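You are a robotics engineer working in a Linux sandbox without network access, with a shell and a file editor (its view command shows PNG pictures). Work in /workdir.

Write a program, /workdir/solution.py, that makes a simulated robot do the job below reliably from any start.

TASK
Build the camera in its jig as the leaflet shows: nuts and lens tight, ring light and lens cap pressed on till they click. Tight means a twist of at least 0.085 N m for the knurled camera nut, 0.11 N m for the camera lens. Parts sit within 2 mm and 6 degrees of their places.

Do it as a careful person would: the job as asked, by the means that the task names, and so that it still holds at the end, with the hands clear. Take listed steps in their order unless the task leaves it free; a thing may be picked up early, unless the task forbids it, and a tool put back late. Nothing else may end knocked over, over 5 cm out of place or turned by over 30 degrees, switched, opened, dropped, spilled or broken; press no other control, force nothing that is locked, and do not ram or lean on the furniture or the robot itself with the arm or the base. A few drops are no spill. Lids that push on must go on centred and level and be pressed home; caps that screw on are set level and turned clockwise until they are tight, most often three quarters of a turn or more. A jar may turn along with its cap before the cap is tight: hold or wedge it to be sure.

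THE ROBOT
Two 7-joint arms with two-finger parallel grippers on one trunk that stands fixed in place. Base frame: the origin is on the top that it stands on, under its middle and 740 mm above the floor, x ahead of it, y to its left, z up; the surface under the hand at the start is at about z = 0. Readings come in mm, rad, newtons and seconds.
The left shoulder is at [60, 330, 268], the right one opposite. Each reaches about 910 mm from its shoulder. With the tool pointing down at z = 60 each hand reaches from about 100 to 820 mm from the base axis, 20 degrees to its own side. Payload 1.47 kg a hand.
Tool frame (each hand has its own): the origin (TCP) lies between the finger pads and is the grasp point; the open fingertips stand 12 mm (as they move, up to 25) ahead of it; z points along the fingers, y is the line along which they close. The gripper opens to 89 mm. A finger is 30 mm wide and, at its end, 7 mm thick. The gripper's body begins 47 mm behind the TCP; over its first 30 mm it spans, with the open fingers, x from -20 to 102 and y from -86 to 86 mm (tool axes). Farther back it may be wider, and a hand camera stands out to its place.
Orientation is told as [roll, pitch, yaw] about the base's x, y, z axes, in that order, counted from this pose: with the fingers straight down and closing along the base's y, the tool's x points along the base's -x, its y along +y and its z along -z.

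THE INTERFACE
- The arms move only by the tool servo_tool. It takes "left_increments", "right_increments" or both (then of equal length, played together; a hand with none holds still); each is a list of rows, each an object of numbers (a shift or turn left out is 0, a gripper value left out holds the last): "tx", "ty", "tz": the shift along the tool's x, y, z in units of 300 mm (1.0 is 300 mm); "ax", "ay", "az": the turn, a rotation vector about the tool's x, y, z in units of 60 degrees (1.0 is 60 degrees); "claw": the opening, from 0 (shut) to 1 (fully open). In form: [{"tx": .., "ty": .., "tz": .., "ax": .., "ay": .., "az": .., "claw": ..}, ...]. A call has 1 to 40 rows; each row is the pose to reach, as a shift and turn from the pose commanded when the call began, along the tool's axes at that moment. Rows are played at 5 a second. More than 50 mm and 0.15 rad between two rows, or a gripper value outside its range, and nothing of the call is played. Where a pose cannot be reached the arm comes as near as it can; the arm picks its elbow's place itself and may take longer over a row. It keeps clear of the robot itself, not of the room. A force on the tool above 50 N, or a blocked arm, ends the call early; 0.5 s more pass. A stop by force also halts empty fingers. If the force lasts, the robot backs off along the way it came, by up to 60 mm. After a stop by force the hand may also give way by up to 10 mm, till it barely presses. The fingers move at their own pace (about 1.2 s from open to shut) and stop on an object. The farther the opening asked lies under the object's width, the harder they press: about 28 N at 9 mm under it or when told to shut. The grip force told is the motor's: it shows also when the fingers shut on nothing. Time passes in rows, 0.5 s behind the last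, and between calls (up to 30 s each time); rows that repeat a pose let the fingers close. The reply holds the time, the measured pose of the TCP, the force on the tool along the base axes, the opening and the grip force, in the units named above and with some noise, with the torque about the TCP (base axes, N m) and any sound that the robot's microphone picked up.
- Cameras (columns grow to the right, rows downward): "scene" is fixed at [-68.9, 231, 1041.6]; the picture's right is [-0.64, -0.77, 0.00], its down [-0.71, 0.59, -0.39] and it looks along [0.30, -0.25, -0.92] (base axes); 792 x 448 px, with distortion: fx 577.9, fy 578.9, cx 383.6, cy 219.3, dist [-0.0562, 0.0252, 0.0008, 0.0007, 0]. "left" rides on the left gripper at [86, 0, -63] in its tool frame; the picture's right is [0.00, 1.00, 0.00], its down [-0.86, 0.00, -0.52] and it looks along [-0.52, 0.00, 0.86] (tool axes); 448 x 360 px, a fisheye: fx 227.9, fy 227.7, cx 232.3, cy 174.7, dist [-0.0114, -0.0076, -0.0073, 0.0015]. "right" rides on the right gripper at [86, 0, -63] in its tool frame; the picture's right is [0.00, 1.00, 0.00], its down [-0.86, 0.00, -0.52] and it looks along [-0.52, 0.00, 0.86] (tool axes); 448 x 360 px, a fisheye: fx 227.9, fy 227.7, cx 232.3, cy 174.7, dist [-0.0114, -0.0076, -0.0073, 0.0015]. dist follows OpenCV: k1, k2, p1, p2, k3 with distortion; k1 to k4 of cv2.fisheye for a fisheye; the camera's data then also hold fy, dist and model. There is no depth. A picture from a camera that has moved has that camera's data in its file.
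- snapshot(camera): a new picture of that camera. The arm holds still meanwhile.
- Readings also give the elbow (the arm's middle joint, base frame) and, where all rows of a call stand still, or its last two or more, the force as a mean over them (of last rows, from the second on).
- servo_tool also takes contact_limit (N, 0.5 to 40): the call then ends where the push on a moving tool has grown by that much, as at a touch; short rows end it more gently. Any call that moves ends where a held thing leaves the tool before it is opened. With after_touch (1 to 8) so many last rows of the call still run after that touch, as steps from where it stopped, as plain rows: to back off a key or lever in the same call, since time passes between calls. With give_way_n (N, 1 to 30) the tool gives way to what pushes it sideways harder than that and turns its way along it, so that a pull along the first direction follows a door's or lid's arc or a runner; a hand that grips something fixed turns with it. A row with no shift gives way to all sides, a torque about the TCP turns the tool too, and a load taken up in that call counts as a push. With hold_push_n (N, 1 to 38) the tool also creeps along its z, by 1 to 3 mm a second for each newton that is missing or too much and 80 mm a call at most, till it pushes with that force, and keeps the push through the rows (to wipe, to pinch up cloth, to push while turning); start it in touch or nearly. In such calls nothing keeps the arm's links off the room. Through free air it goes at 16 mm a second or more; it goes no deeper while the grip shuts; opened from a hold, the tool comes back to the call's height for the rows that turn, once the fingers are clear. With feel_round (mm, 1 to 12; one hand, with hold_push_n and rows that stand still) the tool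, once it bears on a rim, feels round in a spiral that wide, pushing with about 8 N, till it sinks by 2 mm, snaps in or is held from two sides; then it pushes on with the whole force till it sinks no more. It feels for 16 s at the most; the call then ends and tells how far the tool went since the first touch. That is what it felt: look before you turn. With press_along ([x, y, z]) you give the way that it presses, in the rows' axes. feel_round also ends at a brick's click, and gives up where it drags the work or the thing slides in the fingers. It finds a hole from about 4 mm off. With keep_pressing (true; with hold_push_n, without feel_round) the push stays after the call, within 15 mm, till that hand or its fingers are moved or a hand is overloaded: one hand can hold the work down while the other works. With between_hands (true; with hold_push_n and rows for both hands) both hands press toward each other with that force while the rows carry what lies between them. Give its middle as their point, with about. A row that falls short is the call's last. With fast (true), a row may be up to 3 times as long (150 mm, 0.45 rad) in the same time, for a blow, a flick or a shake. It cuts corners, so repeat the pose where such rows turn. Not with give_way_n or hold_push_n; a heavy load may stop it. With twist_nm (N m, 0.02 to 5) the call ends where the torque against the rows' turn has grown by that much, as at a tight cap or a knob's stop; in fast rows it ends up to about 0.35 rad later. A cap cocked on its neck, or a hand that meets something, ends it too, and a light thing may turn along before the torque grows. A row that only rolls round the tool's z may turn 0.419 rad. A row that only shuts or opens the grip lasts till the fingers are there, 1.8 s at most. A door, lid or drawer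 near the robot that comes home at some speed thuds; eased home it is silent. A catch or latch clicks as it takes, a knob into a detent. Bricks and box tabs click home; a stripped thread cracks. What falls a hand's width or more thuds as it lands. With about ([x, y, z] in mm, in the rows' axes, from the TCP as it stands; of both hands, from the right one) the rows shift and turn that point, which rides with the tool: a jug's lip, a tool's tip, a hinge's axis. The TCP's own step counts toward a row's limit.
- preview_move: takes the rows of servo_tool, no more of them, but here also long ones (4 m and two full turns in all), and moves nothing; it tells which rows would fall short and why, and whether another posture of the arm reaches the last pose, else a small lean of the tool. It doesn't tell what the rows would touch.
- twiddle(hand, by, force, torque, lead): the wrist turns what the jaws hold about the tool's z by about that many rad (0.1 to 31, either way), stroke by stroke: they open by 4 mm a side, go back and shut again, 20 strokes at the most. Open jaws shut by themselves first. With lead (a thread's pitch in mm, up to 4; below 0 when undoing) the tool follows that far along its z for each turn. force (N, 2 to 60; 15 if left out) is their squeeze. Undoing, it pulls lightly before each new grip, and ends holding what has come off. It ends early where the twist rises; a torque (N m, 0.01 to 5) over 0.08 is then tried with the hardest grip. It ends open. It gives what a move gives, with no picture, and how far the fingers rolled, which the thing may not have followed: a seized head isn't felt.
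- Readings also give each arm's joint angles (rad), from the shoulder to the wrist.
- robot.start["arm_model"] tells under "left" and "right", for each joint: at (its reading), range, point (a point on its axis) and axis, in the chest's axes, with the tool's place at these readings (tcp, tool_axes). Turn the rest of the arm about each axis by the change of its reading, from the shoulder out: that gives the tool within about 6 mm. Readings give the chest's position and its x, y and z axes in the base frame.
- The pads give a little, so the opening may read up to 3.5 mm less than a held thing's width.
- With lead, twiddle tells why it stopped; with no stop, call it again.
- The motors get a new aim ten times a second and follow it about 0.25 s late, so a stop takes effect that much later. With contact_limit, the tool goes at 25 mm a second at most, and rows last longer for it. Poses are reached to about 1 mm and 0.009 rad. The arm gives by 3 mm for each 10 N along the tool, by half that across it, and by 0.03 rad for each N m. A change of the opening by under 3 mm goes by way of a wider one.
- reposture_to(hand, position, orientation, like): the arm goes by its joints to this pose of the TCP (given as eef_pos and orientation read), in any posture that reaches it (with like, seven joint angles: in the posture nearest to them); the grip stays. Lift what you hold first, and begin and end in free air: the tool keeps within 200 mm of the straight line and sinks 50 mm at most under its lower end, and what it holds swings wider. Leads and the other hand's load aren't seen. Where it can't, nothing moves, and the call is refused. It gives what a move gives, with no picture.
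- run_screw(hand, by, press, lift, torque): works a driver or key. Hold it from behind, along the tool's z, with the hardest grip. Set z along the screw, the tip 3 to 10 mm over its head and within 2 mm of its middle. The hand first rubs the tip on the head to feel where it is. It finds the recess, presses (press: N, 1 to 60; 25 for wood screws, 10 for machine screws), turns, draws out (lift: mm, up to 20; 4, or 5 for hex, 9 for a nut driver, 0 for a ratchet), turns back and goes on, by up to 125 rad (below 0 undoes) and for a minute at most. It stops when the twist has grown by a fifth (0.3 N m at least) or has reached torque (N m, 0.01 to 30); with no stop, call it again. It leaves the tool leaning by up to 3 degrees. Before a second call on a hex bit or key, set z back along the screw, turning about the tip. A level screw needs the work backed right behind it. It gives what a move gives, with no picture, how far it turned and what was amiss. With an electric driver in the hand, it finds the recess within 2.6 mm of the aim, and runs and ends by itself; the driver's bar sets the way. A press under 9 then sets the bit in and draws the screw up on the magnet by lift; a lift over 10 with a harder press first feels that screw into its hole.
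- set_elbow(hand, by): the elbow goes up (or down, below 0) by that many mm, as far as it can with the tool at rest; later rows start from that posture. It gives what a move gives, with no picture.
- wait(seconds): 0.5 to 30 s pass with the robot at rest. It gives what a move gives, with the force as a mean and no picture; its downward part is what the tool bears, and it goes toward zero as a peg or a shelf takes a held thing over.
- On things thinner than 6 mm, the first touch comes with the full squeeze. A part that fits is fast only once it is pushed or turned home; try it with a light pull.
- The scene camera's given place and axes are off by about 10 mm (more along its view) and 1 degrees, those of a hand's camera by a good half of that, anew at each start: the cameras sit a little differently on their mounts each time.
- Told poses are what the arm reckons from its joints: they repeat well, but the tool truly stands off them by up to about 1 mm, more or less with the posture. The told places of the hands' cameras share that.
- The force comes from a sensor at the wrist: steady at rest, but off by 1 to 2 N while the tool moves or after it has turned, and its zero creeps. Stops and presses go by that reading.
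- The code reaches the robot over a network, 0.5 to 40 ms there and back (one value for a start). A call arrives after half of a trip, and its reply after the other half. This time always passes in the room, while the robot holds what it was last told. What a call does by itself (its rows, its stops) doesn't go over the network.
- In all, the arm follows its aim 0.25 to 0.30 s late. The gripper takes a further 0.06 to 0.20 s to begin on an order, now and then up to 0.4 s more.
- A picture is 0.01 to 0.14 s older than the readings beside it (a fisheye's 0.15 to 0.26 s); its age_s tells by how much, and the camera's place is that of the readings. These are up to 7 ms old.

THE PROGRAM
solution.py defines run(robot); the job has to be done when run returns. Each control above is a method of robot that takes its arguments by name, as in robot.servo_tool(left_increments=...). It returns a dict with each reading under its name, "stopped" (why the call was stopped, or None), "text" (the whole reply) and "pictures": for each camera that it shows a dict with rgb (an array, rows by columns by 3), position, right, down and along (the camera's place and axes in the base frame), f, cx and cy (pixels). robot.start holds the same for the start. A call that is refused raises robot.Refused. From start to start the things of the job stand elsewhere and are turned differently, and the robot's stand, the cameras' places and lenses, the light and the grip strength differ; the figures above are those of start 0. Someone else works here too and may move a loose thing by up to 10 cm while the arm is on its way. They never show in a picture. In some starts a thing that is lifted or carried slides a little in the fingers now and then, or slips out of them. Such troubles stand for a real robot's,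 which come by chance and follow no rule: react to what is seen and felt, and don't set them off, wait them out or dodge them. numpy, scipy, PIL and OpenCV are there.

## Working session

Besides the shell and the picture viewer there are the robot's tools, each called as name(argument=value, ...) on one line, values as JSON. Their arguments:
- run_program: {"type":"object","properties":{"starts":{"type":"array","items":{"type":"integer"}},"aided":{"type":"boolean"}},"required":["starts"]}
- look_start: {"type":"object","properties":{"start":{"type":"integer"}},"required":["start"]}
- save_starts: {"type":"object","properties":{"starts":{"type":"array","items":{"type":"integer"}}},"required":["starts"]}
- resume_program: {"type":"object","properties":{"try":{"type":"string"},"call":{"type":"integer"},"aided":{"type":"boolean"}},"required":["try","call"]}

Start 0 reads:
t: 0.0
left_eef_pos: [356.4, 295.2, 349.7]
left_orientation: [0.0, 0.0, 0.0]
left_force: [0.0, 0.0, 0.0]
left_wrist_torque: [0.0, 0.0, 0.0]
left_finger_gap: 88.9
left_grasp_force: 0.0
left_joint angles: [1.389, -0.993, -0.703, 2.183, -0.586, 1.78, -2.325]
left_elbow: [53.0, 556.0, 462.0]
right_eef_pos: [385.4, -70.0, 357.3]
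right_orientation: [0.0, -0.002, -0.002]
right_force: [0.0, 0.0, 0.0]
right_wrist_torque: [0.0, 0.0, 0.0]
right_finger_gap: 88.9
right_grasp_force: 0.1
right_joint angles: [0.646, -0.208, 0.026, 1.89, 0.003, 1.457, -2.47]
right_elbow: [52.0, -334.1, 565.9]
chest position: [0.1, -0.0, 268.1]
chest axes: [[1.0, 0.0, 0.0], [0.0, 1.0, 0.0], [0.0, 0.0, 1.0]]
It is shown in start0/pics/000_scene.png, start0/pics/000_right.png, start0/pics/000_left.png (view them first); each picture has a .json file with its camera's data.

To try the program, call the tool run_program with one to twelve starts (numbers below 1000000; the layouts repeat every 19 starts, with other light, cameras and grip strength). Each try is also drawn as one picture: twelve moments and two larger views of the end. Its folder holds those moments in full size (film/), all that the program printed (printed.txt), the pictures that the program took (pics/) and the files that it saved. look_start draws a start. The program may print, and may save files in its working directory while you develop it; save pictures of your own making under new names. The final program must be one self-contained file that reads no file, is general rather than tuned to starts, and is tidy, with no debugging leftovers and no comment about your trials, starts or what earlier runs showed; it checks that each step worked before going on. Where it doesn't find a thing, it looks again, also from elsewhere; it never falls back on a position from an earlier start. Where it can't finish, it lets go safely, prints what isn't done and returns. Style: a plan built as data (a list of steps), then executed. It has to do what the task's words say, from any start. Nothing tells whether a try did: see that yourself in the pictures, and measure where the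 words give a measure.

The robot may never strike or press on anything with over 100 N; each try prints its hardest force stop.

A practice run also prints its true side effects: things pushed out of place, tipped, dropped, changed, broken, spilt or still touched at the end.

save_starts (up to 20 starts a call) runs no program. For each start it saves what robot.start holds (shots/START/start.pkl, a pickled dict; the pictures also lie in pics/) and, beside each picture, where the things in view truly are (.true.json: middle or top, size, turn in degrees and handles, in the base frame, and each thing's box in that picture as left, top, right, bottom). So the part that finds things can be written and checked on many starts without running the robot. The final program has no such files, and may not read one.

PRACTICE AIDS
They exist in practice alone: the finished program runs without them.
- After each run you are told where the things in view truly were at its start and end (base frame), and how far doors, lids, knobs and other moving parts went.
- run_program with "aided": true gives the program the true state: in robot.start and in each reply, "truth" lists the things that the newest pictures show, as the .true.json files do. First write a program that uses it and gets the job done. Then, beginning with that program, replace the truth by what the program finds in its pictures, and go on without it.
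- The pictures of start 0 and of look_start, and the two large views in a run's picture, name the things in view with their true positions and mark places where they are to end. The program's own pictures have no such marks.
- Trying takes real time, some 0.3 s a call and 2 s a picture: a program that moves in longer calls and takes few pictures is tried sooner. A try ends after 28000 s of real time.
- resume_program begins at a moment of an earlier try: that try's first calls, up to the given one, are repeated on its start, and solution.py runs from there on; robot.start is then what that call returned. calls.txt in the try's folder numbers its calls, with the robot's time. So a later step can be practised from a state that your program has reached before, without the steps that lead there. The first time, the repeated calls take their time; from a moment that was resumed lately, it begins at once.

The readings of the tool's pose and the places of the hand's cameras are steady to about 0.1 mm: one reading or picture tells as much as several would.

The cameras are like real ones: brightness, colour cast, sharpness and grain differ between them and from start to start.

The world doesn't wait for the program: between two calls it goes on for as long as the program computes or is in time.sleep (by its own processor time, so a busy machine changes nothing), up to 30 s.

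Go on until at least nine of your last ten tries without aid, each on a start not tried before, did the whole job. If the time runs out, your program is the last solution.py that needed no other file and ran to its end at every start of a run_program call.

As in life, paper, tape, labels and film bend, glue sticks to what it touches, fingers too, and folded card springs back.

```bash
cd /workdir; ls -laR . | head -50; cat start0/pics/*.json; nproc; python3 -c "import cv2, scipy, numpy; print(cv2.__version__, scipy.__version__, numpy.__version__)"
```

```text
.:
total 16
drwxr-xr-x  4 agent agent 4096 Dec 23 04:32 .
drwxr-xr-x 22 root  root  4096 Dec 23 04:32 ..
drwxr-xr-x  2 agent agent 4096 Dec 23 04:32 pics
drwxr-xr-x  3 agent agent 4096 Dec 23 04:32 start0

./pics:
total 8
drwxr-xr-x 2 agent agent 4096 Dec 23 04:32 .
drwxr-xr-x 4 agent agent 4096 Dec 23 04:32 ..

./start0:
total 12
drwxr-xr-x 3 agent agent 4096 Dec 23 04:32 .
drwxr-xr-x 4 agent agent 4096 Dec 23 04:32 ..
drwxr-xr-x 2 agent agent 4096 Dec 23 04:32 pics

./start0/pics:
total 980
drwxr-xr-x 2 agent agent   4096 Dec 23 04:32 .
drwxr-xr-x 3 agent agent   4096 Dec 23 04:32 ..
-rw-r--r-- 1 agent agent    266 Jan  1  1970 000_left.json
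-rw-r--r-- 1 agent agent 234579 Jan  1  1970 000_left.png
-rw-r--r-- 1 agent agent    268 Jan  1  1970 000_right.json
-rw-r--r-- 1 agent agent 257600 Jan  1  1970 000_right.png
-rw-r--r-- 1 agent agent    275 Jan  1  1970 000_scene.json
-rw-r--r-- 1 agent agent 484355 Jan  1  1970 000_scene.png
{"position": [270.4, 295.4, 412.6], "right": [-0.0002, 1.0, 0.0], "down": [0.8557, 0.0001, 0.5174], "along": [0.5174, 0.0002, -0.8557], "f": 227.9, "cx": 232.3, "cy": 174.7, "fy": 227.7, "dist": [-0.0114, -0.0076, -0.0073, 0.0015], "model": "fisheye", "age_s": 0.16}{"position": [299.0, -69.5, 420.3], "right": [0.001, 1.0, 0.0001], "down": [0.8548, -0.0009, 0.519], "along": [0.519, -0.0004, -0.8548], "f": 227.9, "cx": 232.3, "cy": 174.7, "fy": 227.7, "dist": [-0.0114, -0.0076, -0.0073, 0.0015], "model": "fisheye", "age_s": 0.191}{"position": [-68.9, 231.0, 1041.6], "right": [-0.6374, -0.7705, 0.0], "down": [-0.7087, 0.5862, -0.3926], "along": [0.3025, -0.2503, -0.9197], "f": 577.9, "cx": 383.6, "cy": 219.3, "fy": 578.9, "dist": [-0.0562, 0.0252, 0.0008, 0.0007, 0], "model": "radial", "age_s": 0.089}2
4.12.0 1.16.1 2.3.5
```

View /workdir/start0/pics/000_scene.png

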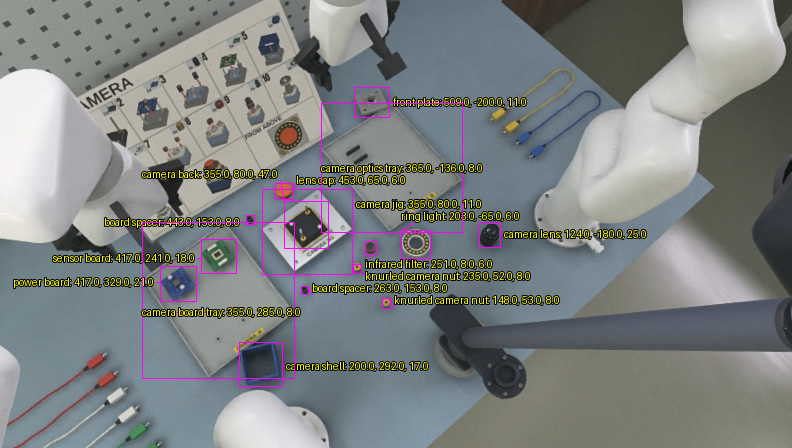

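View /workdir/start0/pics/000_right.png

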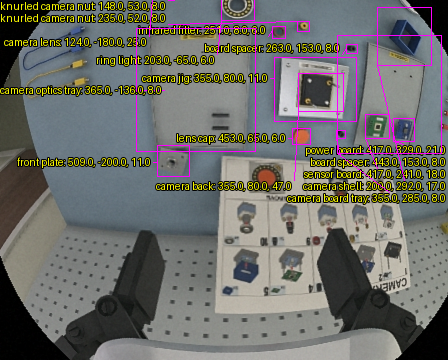

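View /workdir/start0/pics/000_left.png

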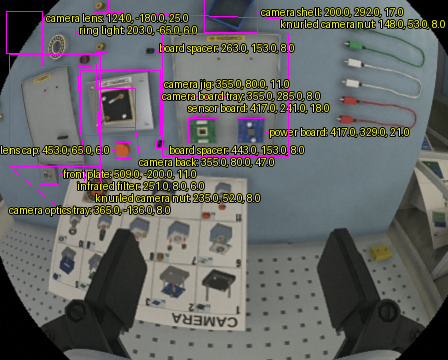

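save_starts(starts=[0,1,2,3,4,5,6,7,8,9,10,11,12,13,14,15,16,17,18])

```text
shots/0: start.pkl, pics/000_scene.true.json, pics/000_right.true.json, pics/000_left.true.json
shots/1: start.pkl, pics/000_scene.true.json, pics/000_right.true.json, pics/000_left.true.json
shots/2: start.pkl, pics/000_scene.true.json, pics/000_right.true.json, pics/000_left.true.json
shots/3: start.pkl, pics/000_scene.true.json, pics/000_right.true.json, pics/000_left.true.json
shots/4: start.pkl, pics/000_scene.true.json, pics/000_right.true.json, pics/000_left.true.json
shots/5: start.pkl, pics/000_scene.true.json, pics/000_right.true.json, pics/000_left.true.json
shots/6: start.pkl, pics/000_scene.true.json, pics/000_right.true.json, pics/000_left.true.json
shots/7: start.pkl, pics/000_scene.true.json, pics/000_right.true.json, pics/000_left.true.json
shots/8: start.pkl, pics/000_scene.true.json, pics/000_right.true.json, pics/000_left.true.json
shots/9: start.pkl, pics/000_scene.true.json, pics/000_right.true.json, pics/000_left.true.json
shots/10: start.pkl, pics/000_scene.true.json, pics/000_right.true.json, pics/000_left.true.json
shots/11: start.pkl, pics/000_scene.true.json, pics/000_right.true.json, pics/000_left.true.json
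shots/12: start.pkl, pics/000_scene.true.json, pics/000_right.true.json, pics/000_left.true.json
shots/13: start.pkl, pics/000_scene.true.json, pics/000_right.true.json, pics/000_left.true.json
shots/14: start.pkl, pics/000_scene.true.json, pics/000_right.true.json, pics/000_left.true.json
shots/15: start.pkl, pics/000_scene.true.json, pics/000_right.true.json, pics/000_left.true.json
shots/16: start.pkl, pics/000_scene.true.json, pics/000_right.true.json, pics/000_left.true.json
shots/17: start.pkl, pics/000_scene.true.json, pics/000_right.true.json, pics/000_left.true.json
shots/18: start.pkl, pics/000_scene.true.json, pics/000_right.true.json, pics/000_left.true.json
```

```bash
cd /workdir; ls -R shots/0; cat shots/0/pics/000_scene.true.json; echo; python3 -c "
import pickle
s=pickle.load(open('shots/0/start.pkl','rb'))
for k,v in s.items():
    if k=='pictures':
        for c,p in v.items():
            print(c,{a:(b if a!='rgb' else b.shape) for a,b in p.items()})
    else: print(k,':',v)
"
```

```text
shots/0:
pics
start.pkl

shots/0/pics:
000_left.json
000_left.png
000_left.true.json
000_right.json
000_right.png
000_right.true.json
000_scene.json
000_scene.png
000_scene.true.json
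{"time_s": 0.0, "things": [{"name": "power board", "centre": [417.0, 329.0, 21.0], "size": [48.0, 48.0, 12.0], "yaw": -90.0, "tilt": 0, "foot_top_z": [15.0, 27.0], "box": [160, 266, 196, 301]}, {"name": "board spacer", "centre": [263.0, 153.0, 8.0], "size": [12.0, 11.0, 16.0], "yaw": -112.0, "tilt": 0, "foot_top_z": [0.0, 16.0], "box": [301, 286, 308, 294]}, {"name": "board spacer", "centre": [443.0, 153.0, 8.0], "size": [12.0, 11.0, 16.0], "yaw": 68.0, "tilt": 0, "foot_top_z": [0.0, 16.0], "box": [246, 215, 254, 224]}, {"name": "sensor board", "centre": [417.0, 241.0, 18.0], "size": [48.0, 48.0, 6.0], "yaw": -90.0, "tilt": 0, "foot_top_z": [15.0, 21.0], "box": [201, 239, 236, 273]}, {"name": "camera shell", "centre": [200.0, 292.0, 17.0], "size": [58.0, 58.0, 34.0], "yaw": 155.0, "tilt": 0, "foot_top_z": [0.0, 34.0], "box": [239, 342, 282, 386]}, {"name": "front plate", "centre": [509.0, -200.0, 11.0], "size": [58.0, 58.0, 13.0], "yaw": -110.0, "tilt": 8, "foot_top_z": [0.0, 23.0], "box": [354, 87, 389, 117]}, {"name": "infrared filter", "centre": [251.0, 8.0, 6.0], "size": [20.0, 20.0, 12.0], "yaw": -23.0, "tilt": 0, "foot_top_z": [0.0, 12.0], "box": [365, 241, 376, 254]}, {"name": "knurled camera nut", "centre": [235.0, 52.0, 8.0], "size": [14.0, 14.0, 15.0], "yaw": -19.0, "tilt": 0, "foot_top_z": [0.0, 15.0], "box": [353, 264, 361, 273]}, {"name": "knurled camera nut", "centre": [148.0, 53.0, 8.0], "size": [14.0, 14.0, 15.0], "yaw": -35.0, "tilt": 0, "foot_top_z": [0.0, 15.0], "box": [382, 298, 390, 308]}, {"name": "camera lens", "centre": [124.0, -180.0, 25.0], "size": [33.0, 33.0, 50.0], "yaw": -4.0, "tilt": 0, "foot_top_z": [0.0, 50.0], "box": [479, 223, 500, 247]}, {"name": "ring light", "centre": [203.0, -65.0, 6.0], "size": [54.0, 53.0, 12.0], "yaw": 6.0, "tilt":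 0, "foot_top_z": [0.0, 12.0], "box": [401, 230, 430, 258]}, {"name": "lens cap", "centre": [453.0, 65.0, 6.0], "size": [32.0, 32.0, 12.0], "yaw": -8.0, "tilt": 0, "foot_top_z": [0.0, 12.0], "box": [275, 183, 292, 199]}, {"name": "camera board tray", "centre": [355.0, 285.0, 8.0], "size": [184.0, 230.0, 15.0], "yaw": -90.0, "tilt": 0, "foot_top_z": [0.0, 15.0], "box": [142, 222, 294, 378]}, {"name": "camera optics tray", "centre": [365.0, -136.0, 8.0], "size": [184.0, 230.0, 15.0], "yaw": -92.0, "tilt": 0, "foot_top_z": [0.0, 15.0], "box": [321, 103, 462, 232]}, {"name": "camera back", "centre": [355.0, 80.0, 47.0], "size": [58.0, 58.0, 62.0], "yaw": -90.0, "tilt": 0, "foot_top_z": [16.0, 78.0], "box": [284, 201, 328, 248]}, {"name": "camera jig", "centre": [355.0, 80.0, 11.0], "size": [136.0, 110.0, 22.0], "yaw": -90.0, "tilt": 0, "foot_top_z": [0.0, 22.0], "box": [262, 189, 352, 274]}]}
stopped : None
text : t: 0.0
left_eef_pos: [356.4, 295.2, 349.7]
left_orientation: [0.0, 0.0, 0.0]
left_force: [0.0, 0.0, 0.0]
left_wrist_torque: [0.0, 0.0, 0.0]
left_finger_gap: 88.9
left_grasp_force: 0.0
left_joint angles: [1.389, -0.993, -0.703, 2.183, -0.586, 1.78, -2.325]
left_elbow: [53.0, 556.0, 462.0]
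right_eef_pos: [385.4, -70.0, 357.3]
right_orientation: [0.0, -0.002, -0.002]
right_force: [0.0, 0.0, 0.0]
right_wrist_torque: [0.0, 0.0, 0.0]
right_finger_gap: 88.9
right_grasp_force: 0.1
right_joint angles: [0.646, -0.208, 0.026, 1.89, 0.003, 1.457, -2.47]
right_elbow: [52.0, -334.1, 565.9]
chest position: [0.1, -0.0, 268.1]
chest axes: [[1.0, 0.0, 0.0], [0.0, 1.0, 0.0], [0.0, 0.0, 1.0]]
t : 0.0
left_eef_pos : [356.4, 295.2, 349.7]
left_orientation : [0.0, 0.0, 0.0]
left_force : [0.0, 0.0, 0.0]
left_wrist_torque : [0.0, 0.0, 0.0]
left_finger_gap : 88.9
left_grasp_force : 0.0
left_joint angles : [1.389, -0.993, -0.703, 2.183, -0.586, 1.78, -2.325]
left_elbow : [53.0, 556.0, 462.0]
right_eef_pos : [385.4, -70.0, 357.3]
right_orientation : [0.0, -0.002, -0.002]
right_force : [0.0, 0.0, 0.0]
right_wrist_torque : [0.0, 0.0, 0.0]
right_finger_gap : 88.9
right_grasp_force : 0.1
right_joint angles : [0.646, -0.208, 0.026, 1.89, 0.003, 1.457, -2.47]
right_elbow : [52.0, -334.1, 565.9]
chest position : [0.1, -0.0, 268.1]
chest axes : [[1.0, 0.0, 0.0], [0.0, 1.0, 0.0], [0.0, 0.0, 1.0]]
scene {'position': array([ -68.9,  231. , 1041.6]), 'right': array([-0.6374, -0.7705,  0.    ]), 'down': array([-0.7087,  0.5862, -0.3926]), 'along': array([ 0.3025, -0.2503, -0.9197]), 'f': 577.9, 'cx': 383.6, 'cy': 219.3, 'fy': 578.9, 'dist': array([-0.0562,  0.0252,  0.0008,  0.0007,  0.    ]), 'model': 'radial', 'age_s': 0.089, 'rgb': (448, 792, 3)}
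right {'position': array([299. , -69.5, 420.3]), 'right': array([1.e-03, 1.e+00, 1.e-04]), 'down': array([ 0.8548, -0.0009,  0.519 ]), 'along': array([ 5.190e-01, -4.000e-04, -8.548e-01]), 'f': 227.9, 'cx': 232.3, 'cy': 174.7, 'fy': 227.7, 'dist': array([-0.0114, -0.0076, -0.0073,  0.0015]), 'model': 'fisheye', 'age_s': 0.191, 'rgb': (360, 448, 3)}
left {'position': array([270.4, 295.4, 412.6]), 'right': array([-2.e-04,  1.e+00,  0.e+00]), 'down': array([8.557e-01, 1.000e-04, 5.174e-01]), 'along': array([ 5.174e-01,  2.000e-04, -8.557e-01]), 'f': 227.9, 'cx': 232.3, 'cy': 174.7, 'fy': 227.7, 'dist': array([-0.0114, -0.0076, -0.0073,  0.0015]), 'model': 'fisheye', 'age_s': 0.16, 'rgb': (360, 448, 3)}
arm_model : {'left': {'at': [1.38981, -0.99257, -0.70354, 2.18271, -0.58713, 1.78041, -2.32408], 'range': [[-3.05433, 3.05433], [-2.02458, 2.05949], [-3.05433, 3.05433], [-0.05236, 3.15905], [-3.05433, 3.05433], [-1.65806, 3.10669], [-3.05433, 3.05433]], 'point': [[60.0, 330.0, 0.0], [60.0, 330.0, 0.0], [15.8, 571.4, 160.2], [53.2, 555.9, 193.7], [304.4, 350.8, 328.3], [304.4, 350.8, 328.3], [356.4, 295.3, 231.4]], 'axis': [[0.0, 0.0, -1.0], [0.9837, 0.1801, 0.0], [0.1508, -0.8237, -0.5466], [0.6864, 0.4851, -0.5417], [-0.6689, 0.7134, -0.2088], [0.7295, 0.684, 0.0], [-0.0004, 0.0005, 1.0]], 'slides': [False, False, False, False, False, False, False], 'tcp': [356.5, 295.2, 81.6], 'tool_axes': [[-1.0, 0.0, -0.0004], [0.0, 1.0, -0.0005], [0.0004, -0.0005, -1.0]]}, 'right': {'at': [0.64595, -0.20717, 0.02531, 1.89072, 0.00332, 1.45665, -2.46999], 'range': [[-3.05433, 3.05433], [-2.02458, 2.05949], [-3.05433, 3.05433], [-0.05236, 3.15905], [-3.05433, 3.05433], [-1.65806, 3.10669], [-3.05433, 3.05433]], 'point': [[60.0, -330.0, 0.0], [60.0, -330.0, 0.0], [11.9, -366.3, 286.8], [52.1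, -334.3, 297.6], [325.4, -117.2, 336.0], [325.4, -117.2, 336.0], [385.2, -70.0, 239.1]], 'axis': [[0.0, 0.0, 1.0], [-0.602, 0.7985, 0.0], [-0.1642, -0.1238, 0.9786], [-0.6216, 0.7833, -0.0052], [0.7787, 0.6172, -0.1125], [-0.6213, 0.7836, -0.0019], [0.0022, -0.0007, -1.0]], 'slides': [False, False, False, False, False, False, False], 'tcp': [385.5, -70.1, 89.3], 'tool_axes': [[-1.0, 0.0012, -0.0022], [0.0012, 1.0, -0.0007], [0.0022, -0.0007, -1.0]]}}
```

```bash
cd /workdir; python3 -c "
import cv2
im=cv2.imread('shots/0/pics/000_scene.png')
cv2.imwrite('pics/a.png',cv2.resize(im,None,fx=2.2,fy=2.2,interpolation=cv2.INTER_CUBIC))
"; pip list 2>/dev/null; free -g
```

```text
               total        used        free      shared  buff/cache   available
Mem:               3           0           3           0           0           3
Swap:              0           0           0
```

View /workdir/pics/a.png

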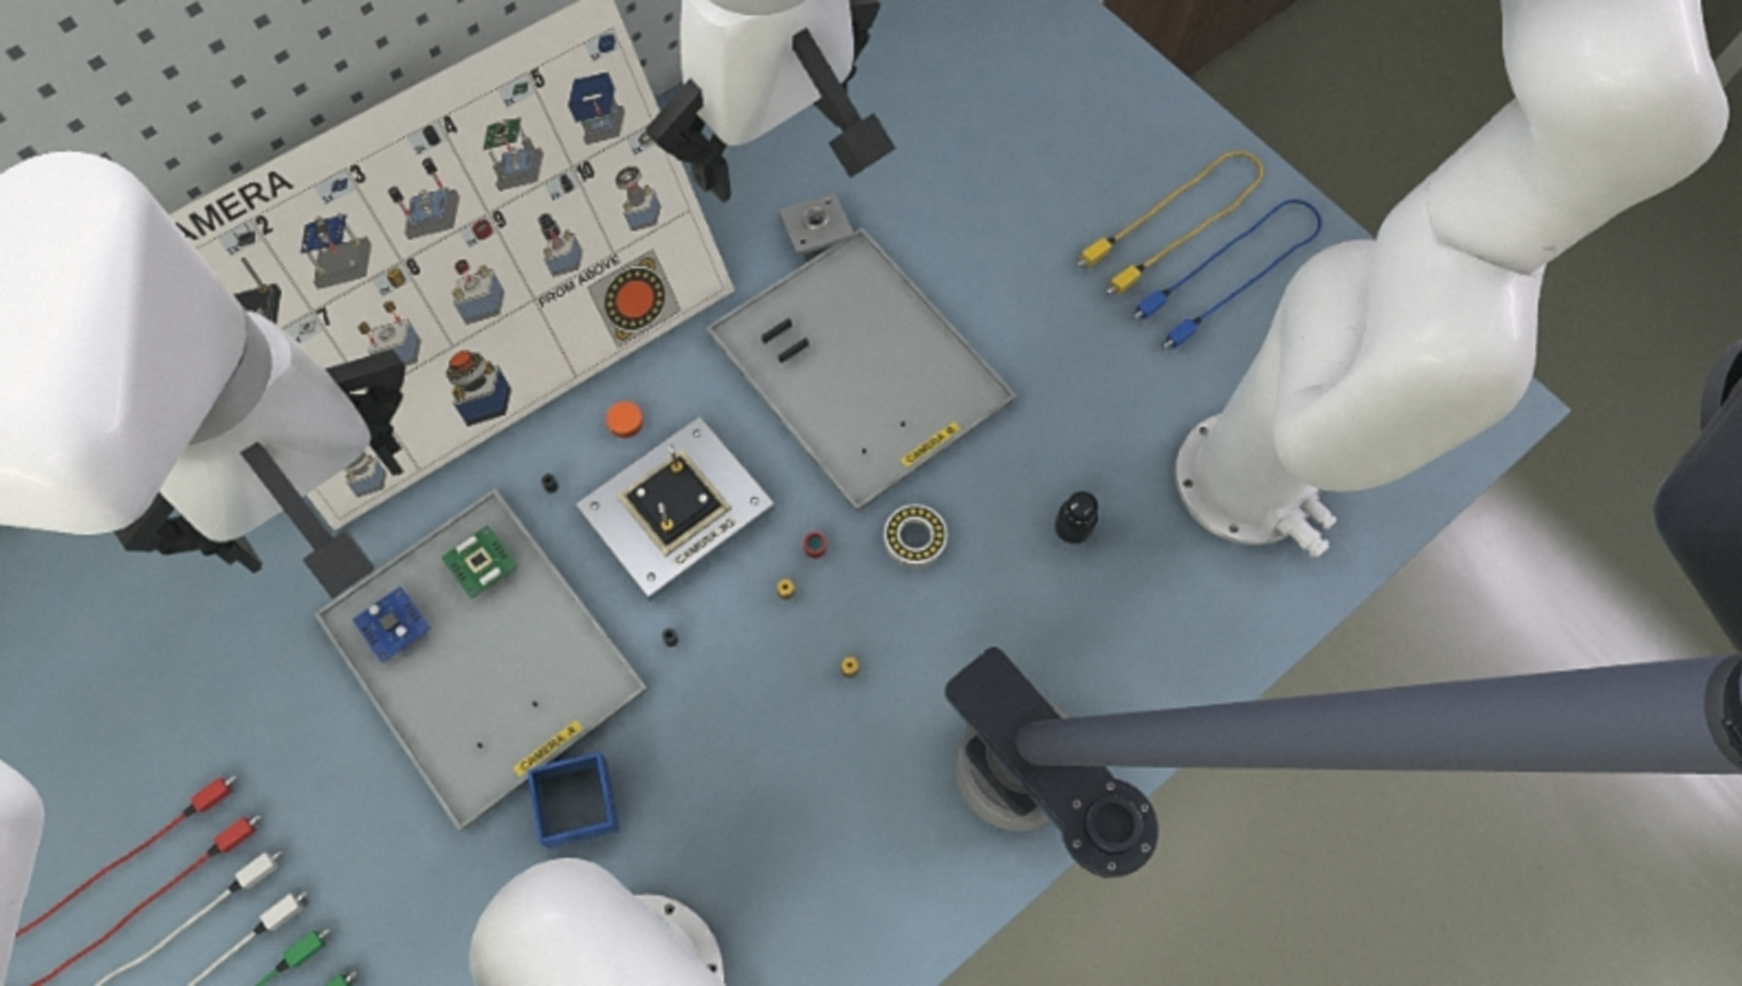

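```bash
cd /workdir; python3 -c "
import json
for s in range(19):
    print('---',s)
    seen={}
    for c in ['scene','left','right']:
        for t in json.load(open(f'shots/{s}/pics/000_{c}.true.json'))['things']:
            seen.setdefault((t['name'],tuple(t['centre'])),[t,[]])[1].append(c[0])
    for (n,c),(t,cams) in sorted(seen.items()):
        print(f'{n:20s}',[int(x) for x in c],int(t['yaw']),t['tilt'],[int(x) for x in t['foot_top_z']],''.join(cams), {k:v for k,v in t.items() if k not in ('name','centre','size','yaw','tilt','foot_top_z','box')} or '')
" > all_truth.txt; head -110 all_truth.txt
python3 -c "
import cv2,numpy as np
for k,rng in enumerate([range(1,7),range(7,13),range(13,19)]):
    ims=[cv2.imread(f'shots/{s}/pics/000_scene.png') for s in rng]
    cv2.imwrite(f'pics/m{k}.png',np.vstack([np.hstack(ims[i:i+2]) for i in (0,2,4)]))
"
```

```text
--- 0
board spacer         [263, 153, 8] -112 0 [0, 16] slr 
board spacer         [443, 153, 8] 68 0 [0, 16] slr 
camera back          [355, 80, 47] -90 0 [16, 78] slr 
camera board tray    [355, 285, 8] -90 0 [0, 15] slr 
camera jig           [355, 80, 11] -90 0 [0, 22] slr 
camera lens          [124, -180, 25] -4 0 [0, 50] slr 
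camera optics tray   [365, -136, 8] -92 0 [0, 15] slr 
camera shell         [200, 292, 17] 155 0 [0, 34] slr 
front plate          [509, -200, 11] -110 8 [0, 23] slr 
infrared filter      [251, 8, 6] -23 0 [0, 12] slr 
knurled camera nut   [148, 53, 8] -35 0 [0, 15] slr 
knurled camera nut   [235, 52, 8] -19 0 [0, 15] slr 
lens cap             [453, 65, 6] -8 0 [0, 12] slr 
power board          [417, 329, 21] -90 0 [15, 27] slr 
ring light           [203, -65, 6] 6 0 [0, 12] slr 
sensor board         [417, 241, 18] -90 0 [15, 21] slr 
--- 1
board spacer         [51, 226, 8] 96 0 [0, 16] slr 
board spacer         [256, 372, 8] 113 0 [0, 16] slr 
camera back          [305, 30, 47] -90 0 [16, 78] slr 
camera board tray    [315, 236, 8] -92 0 [0, 15] slr 
camera leaflet       [578, 51, 133] -89 0 [0, 265] slr 
camera lens          [228, -117, 30] -7 0 [5, 55] slr 
camera optics tray   [305, -175, 8] -90 0 [0, 15] slr 
camera shell         [303, 237, 22] -92 0 [5, 39] slr 
front plate          [299, 155, 15] 156 5 [5, 25] slr 
infrared filter      [321, -316, 6] -52 0 [0, 12] slr 
knurled camera nut   [386, -74, 8] 99 0 [0, 15] slr 
knurled camera nut   [407, -4, 8] 4 0 [0, 15] slr 
lens cap             [314, -120, 11] -133 0 [5, 17] slr 
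power board          [379, 278, 21] -92 0 [15, 27] slr 
ring light           [372, -221, 11] -97 0 [5, 17] slr 
sensor board         [376, 190, 18] -92 0 [15, 21] slr 
--- 2
board spacer         [271, 72, 8] 104 0 [0, 16] slr 
board spacer         [327, 212, 13] 73 0 [5, 21] slr 
camera back          [355, 80, 47] -90 0 [16, 78] slr 
camera board tray    [355, 285, 8] -90 0 [0, 15] slr 
camera leaflet       [634, 155, 133] -90 0 [0, 265] slr 
camera lens          [247, 5, 25] -115 0 [0, 50] slr 
camera optics tray   [355, -125, 8] -90 0 [0, 15] slr 
camera shell         [192, 316, 17] -68 0 [0, 34] slr 
front plate          [378, -66, 18] -116 10 [5, 32] slr 
infrared filter      [440, -280, 6] 19 0 [0, 12] slr 
knurled camera nut   [197, -87, 8] -50 0 [0, 15] slr 
knurled camera nut   [470, 158, 8] 142 0 [0, 15] slr 
lens cap             [69, -146, 6] 176 0 [0, 12] slr 
power board          [417, 329, 21] -90 0 [15, 27] slr 
ring light           [196, 108, 6] 18 0 [0, 12] slr 
sensor board         [417, 241, 18] -90 0 [15, 21] slr 
--- 3
board spacer         [368, 317, 8] 106 0 [0, 16] slr 
board spacer         [379, -47, 8] -36 0 [0, 16] slr 
camera back          [255, -20, 47] -90 0 [16, 78] slr 
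camera board tray    [255, 185, 8] -90 0 [0, 15] slr 
camera leaflet       [520, 31, 133] -90 0 [0, 265] slr 
camera lens          [121, -183, 25] 91 0 [0, 50] slr 
camera optics tray   [255, -225, 8] -90 0 [0, 15] slr 
camera shell         [243, 185, 22] -90 0 [5, 39] slr 
front plate          [171, -319, 15] -176 17 [0, 30] slr 
infrared filter      [218, -196, 11] -13 0 [5, 17] slr 
knurled camera nut   [42, -253, 8] 13 0 [0, 15] slr 
knurled camera nut   [76, -32, 8] -13 0 [0, 15] slr 
lens cap             [235, -394, 6] 125 0 [0, 12] slr 
power board          [317, 229, 21] -90 0 [15, 27] slr 
ring light           [360, -398, 6] -38 0 [0, 12] slr 
sensor board         [317, 141, 18] -90 0 [15, 21] slr 
--- 4
board spacer         [256, 79, 8] -32 0 [0, 16] slr 
board spacer         [274, -83, 8] 115 0 [0, 16] slr 
camera back          [355, -20, 47] -90 0 [16, 78] slr 
camera board tray    [365, 199, 8] -91 0 [0, 15] slr 
camera jig           [355, -20, 11] -90 0 [0, 22] slr 
camera lens          [343, -357, 25] -44 0 [0, 50] slr 
camera optics tray   [355, -225, 8] -90 0 [0, 15] slr 
camera shell         [193, 213, 17] -167 0 [0, 34] slr 
front plate          [460, -303, 16] -23 0 [9, 22] slr 
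infrared filter      [204, 31, 6] -154 0 [0, 12] slr 
knurled camera nut   [169, -48, 8] 105 0 [0, 15] slr 
knurled camera nut   [268, -358, 8] -149 0 [0, 15] slr 
lens cap             [449, -93, 6] -129 0 [0, 12] slr 
power board          [428, 241, 21] -91 0 [15, 27] slr 
ring light           [139, -216, 6] 107 0 [0, 12] slr 
sensor board         [425, 153, 18] -91 0 [15, 21] slr 
--- 5
board spacer         [205, 126, 8] -52 0 [0, 16] slr 
board spacer         [466, 3, 8] -10 0 [0, 16] slr 
camera back          [355, -20, 47] -90 0 [16, 78] slr 
camera board tray    [355, 185, 8] -90 0 [0, 15] slr 
camera leaflet       [615, 28, 133] -89 0 [0, 265] slr 
camera lens          [151, -231, 25] -50 0 [0, 50] slr 
camera optics tray   [355, -225, 8] -90 0 [0, 15] slr 
camera shell         [343, 185, 22] -90 0 [5, 39] slr 
front plate          [494, -323, 11] 64 10 [0, 23] slr 
infrared filter      [249, -121, 6] 151 0 [0, 12] slr 
knurled camera nut   [324, -383, 8] 129 0 [0, 15] slr 
knurled camera nut   [353, -123, 8] -115 0 [0, 15] slr 
lens cap             [377, -276, 11] -105 0 [5, 17] slr 
power board          [417, 229, 21] -90 0 [15, 27] slr 
ring light           [213, -16, 6] -98 0 [0, 12] slr 
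sensor board         [417, 141, 18] -90 0 [15, 21] slr 
--- 6
board spacer         [212, 212, 13] -112 0 [5, 21] slr 
board spacer         [244, 304, 13] -109 0 [5, 21] slr 
camera back          [305, 30, 47] -90 0 [16, 78] slr 
camera board tray    [305, 235, 8] -90 0 [0, 15] slr 
camera jig           [305, 30, 11] -90 0 [0, 22] slr 
camera leaflet       [565, 0, 133] -89 0 [0, 265] slr 
camera lens          [313, -208, 30] 57 0 [5, 55] slr 
```

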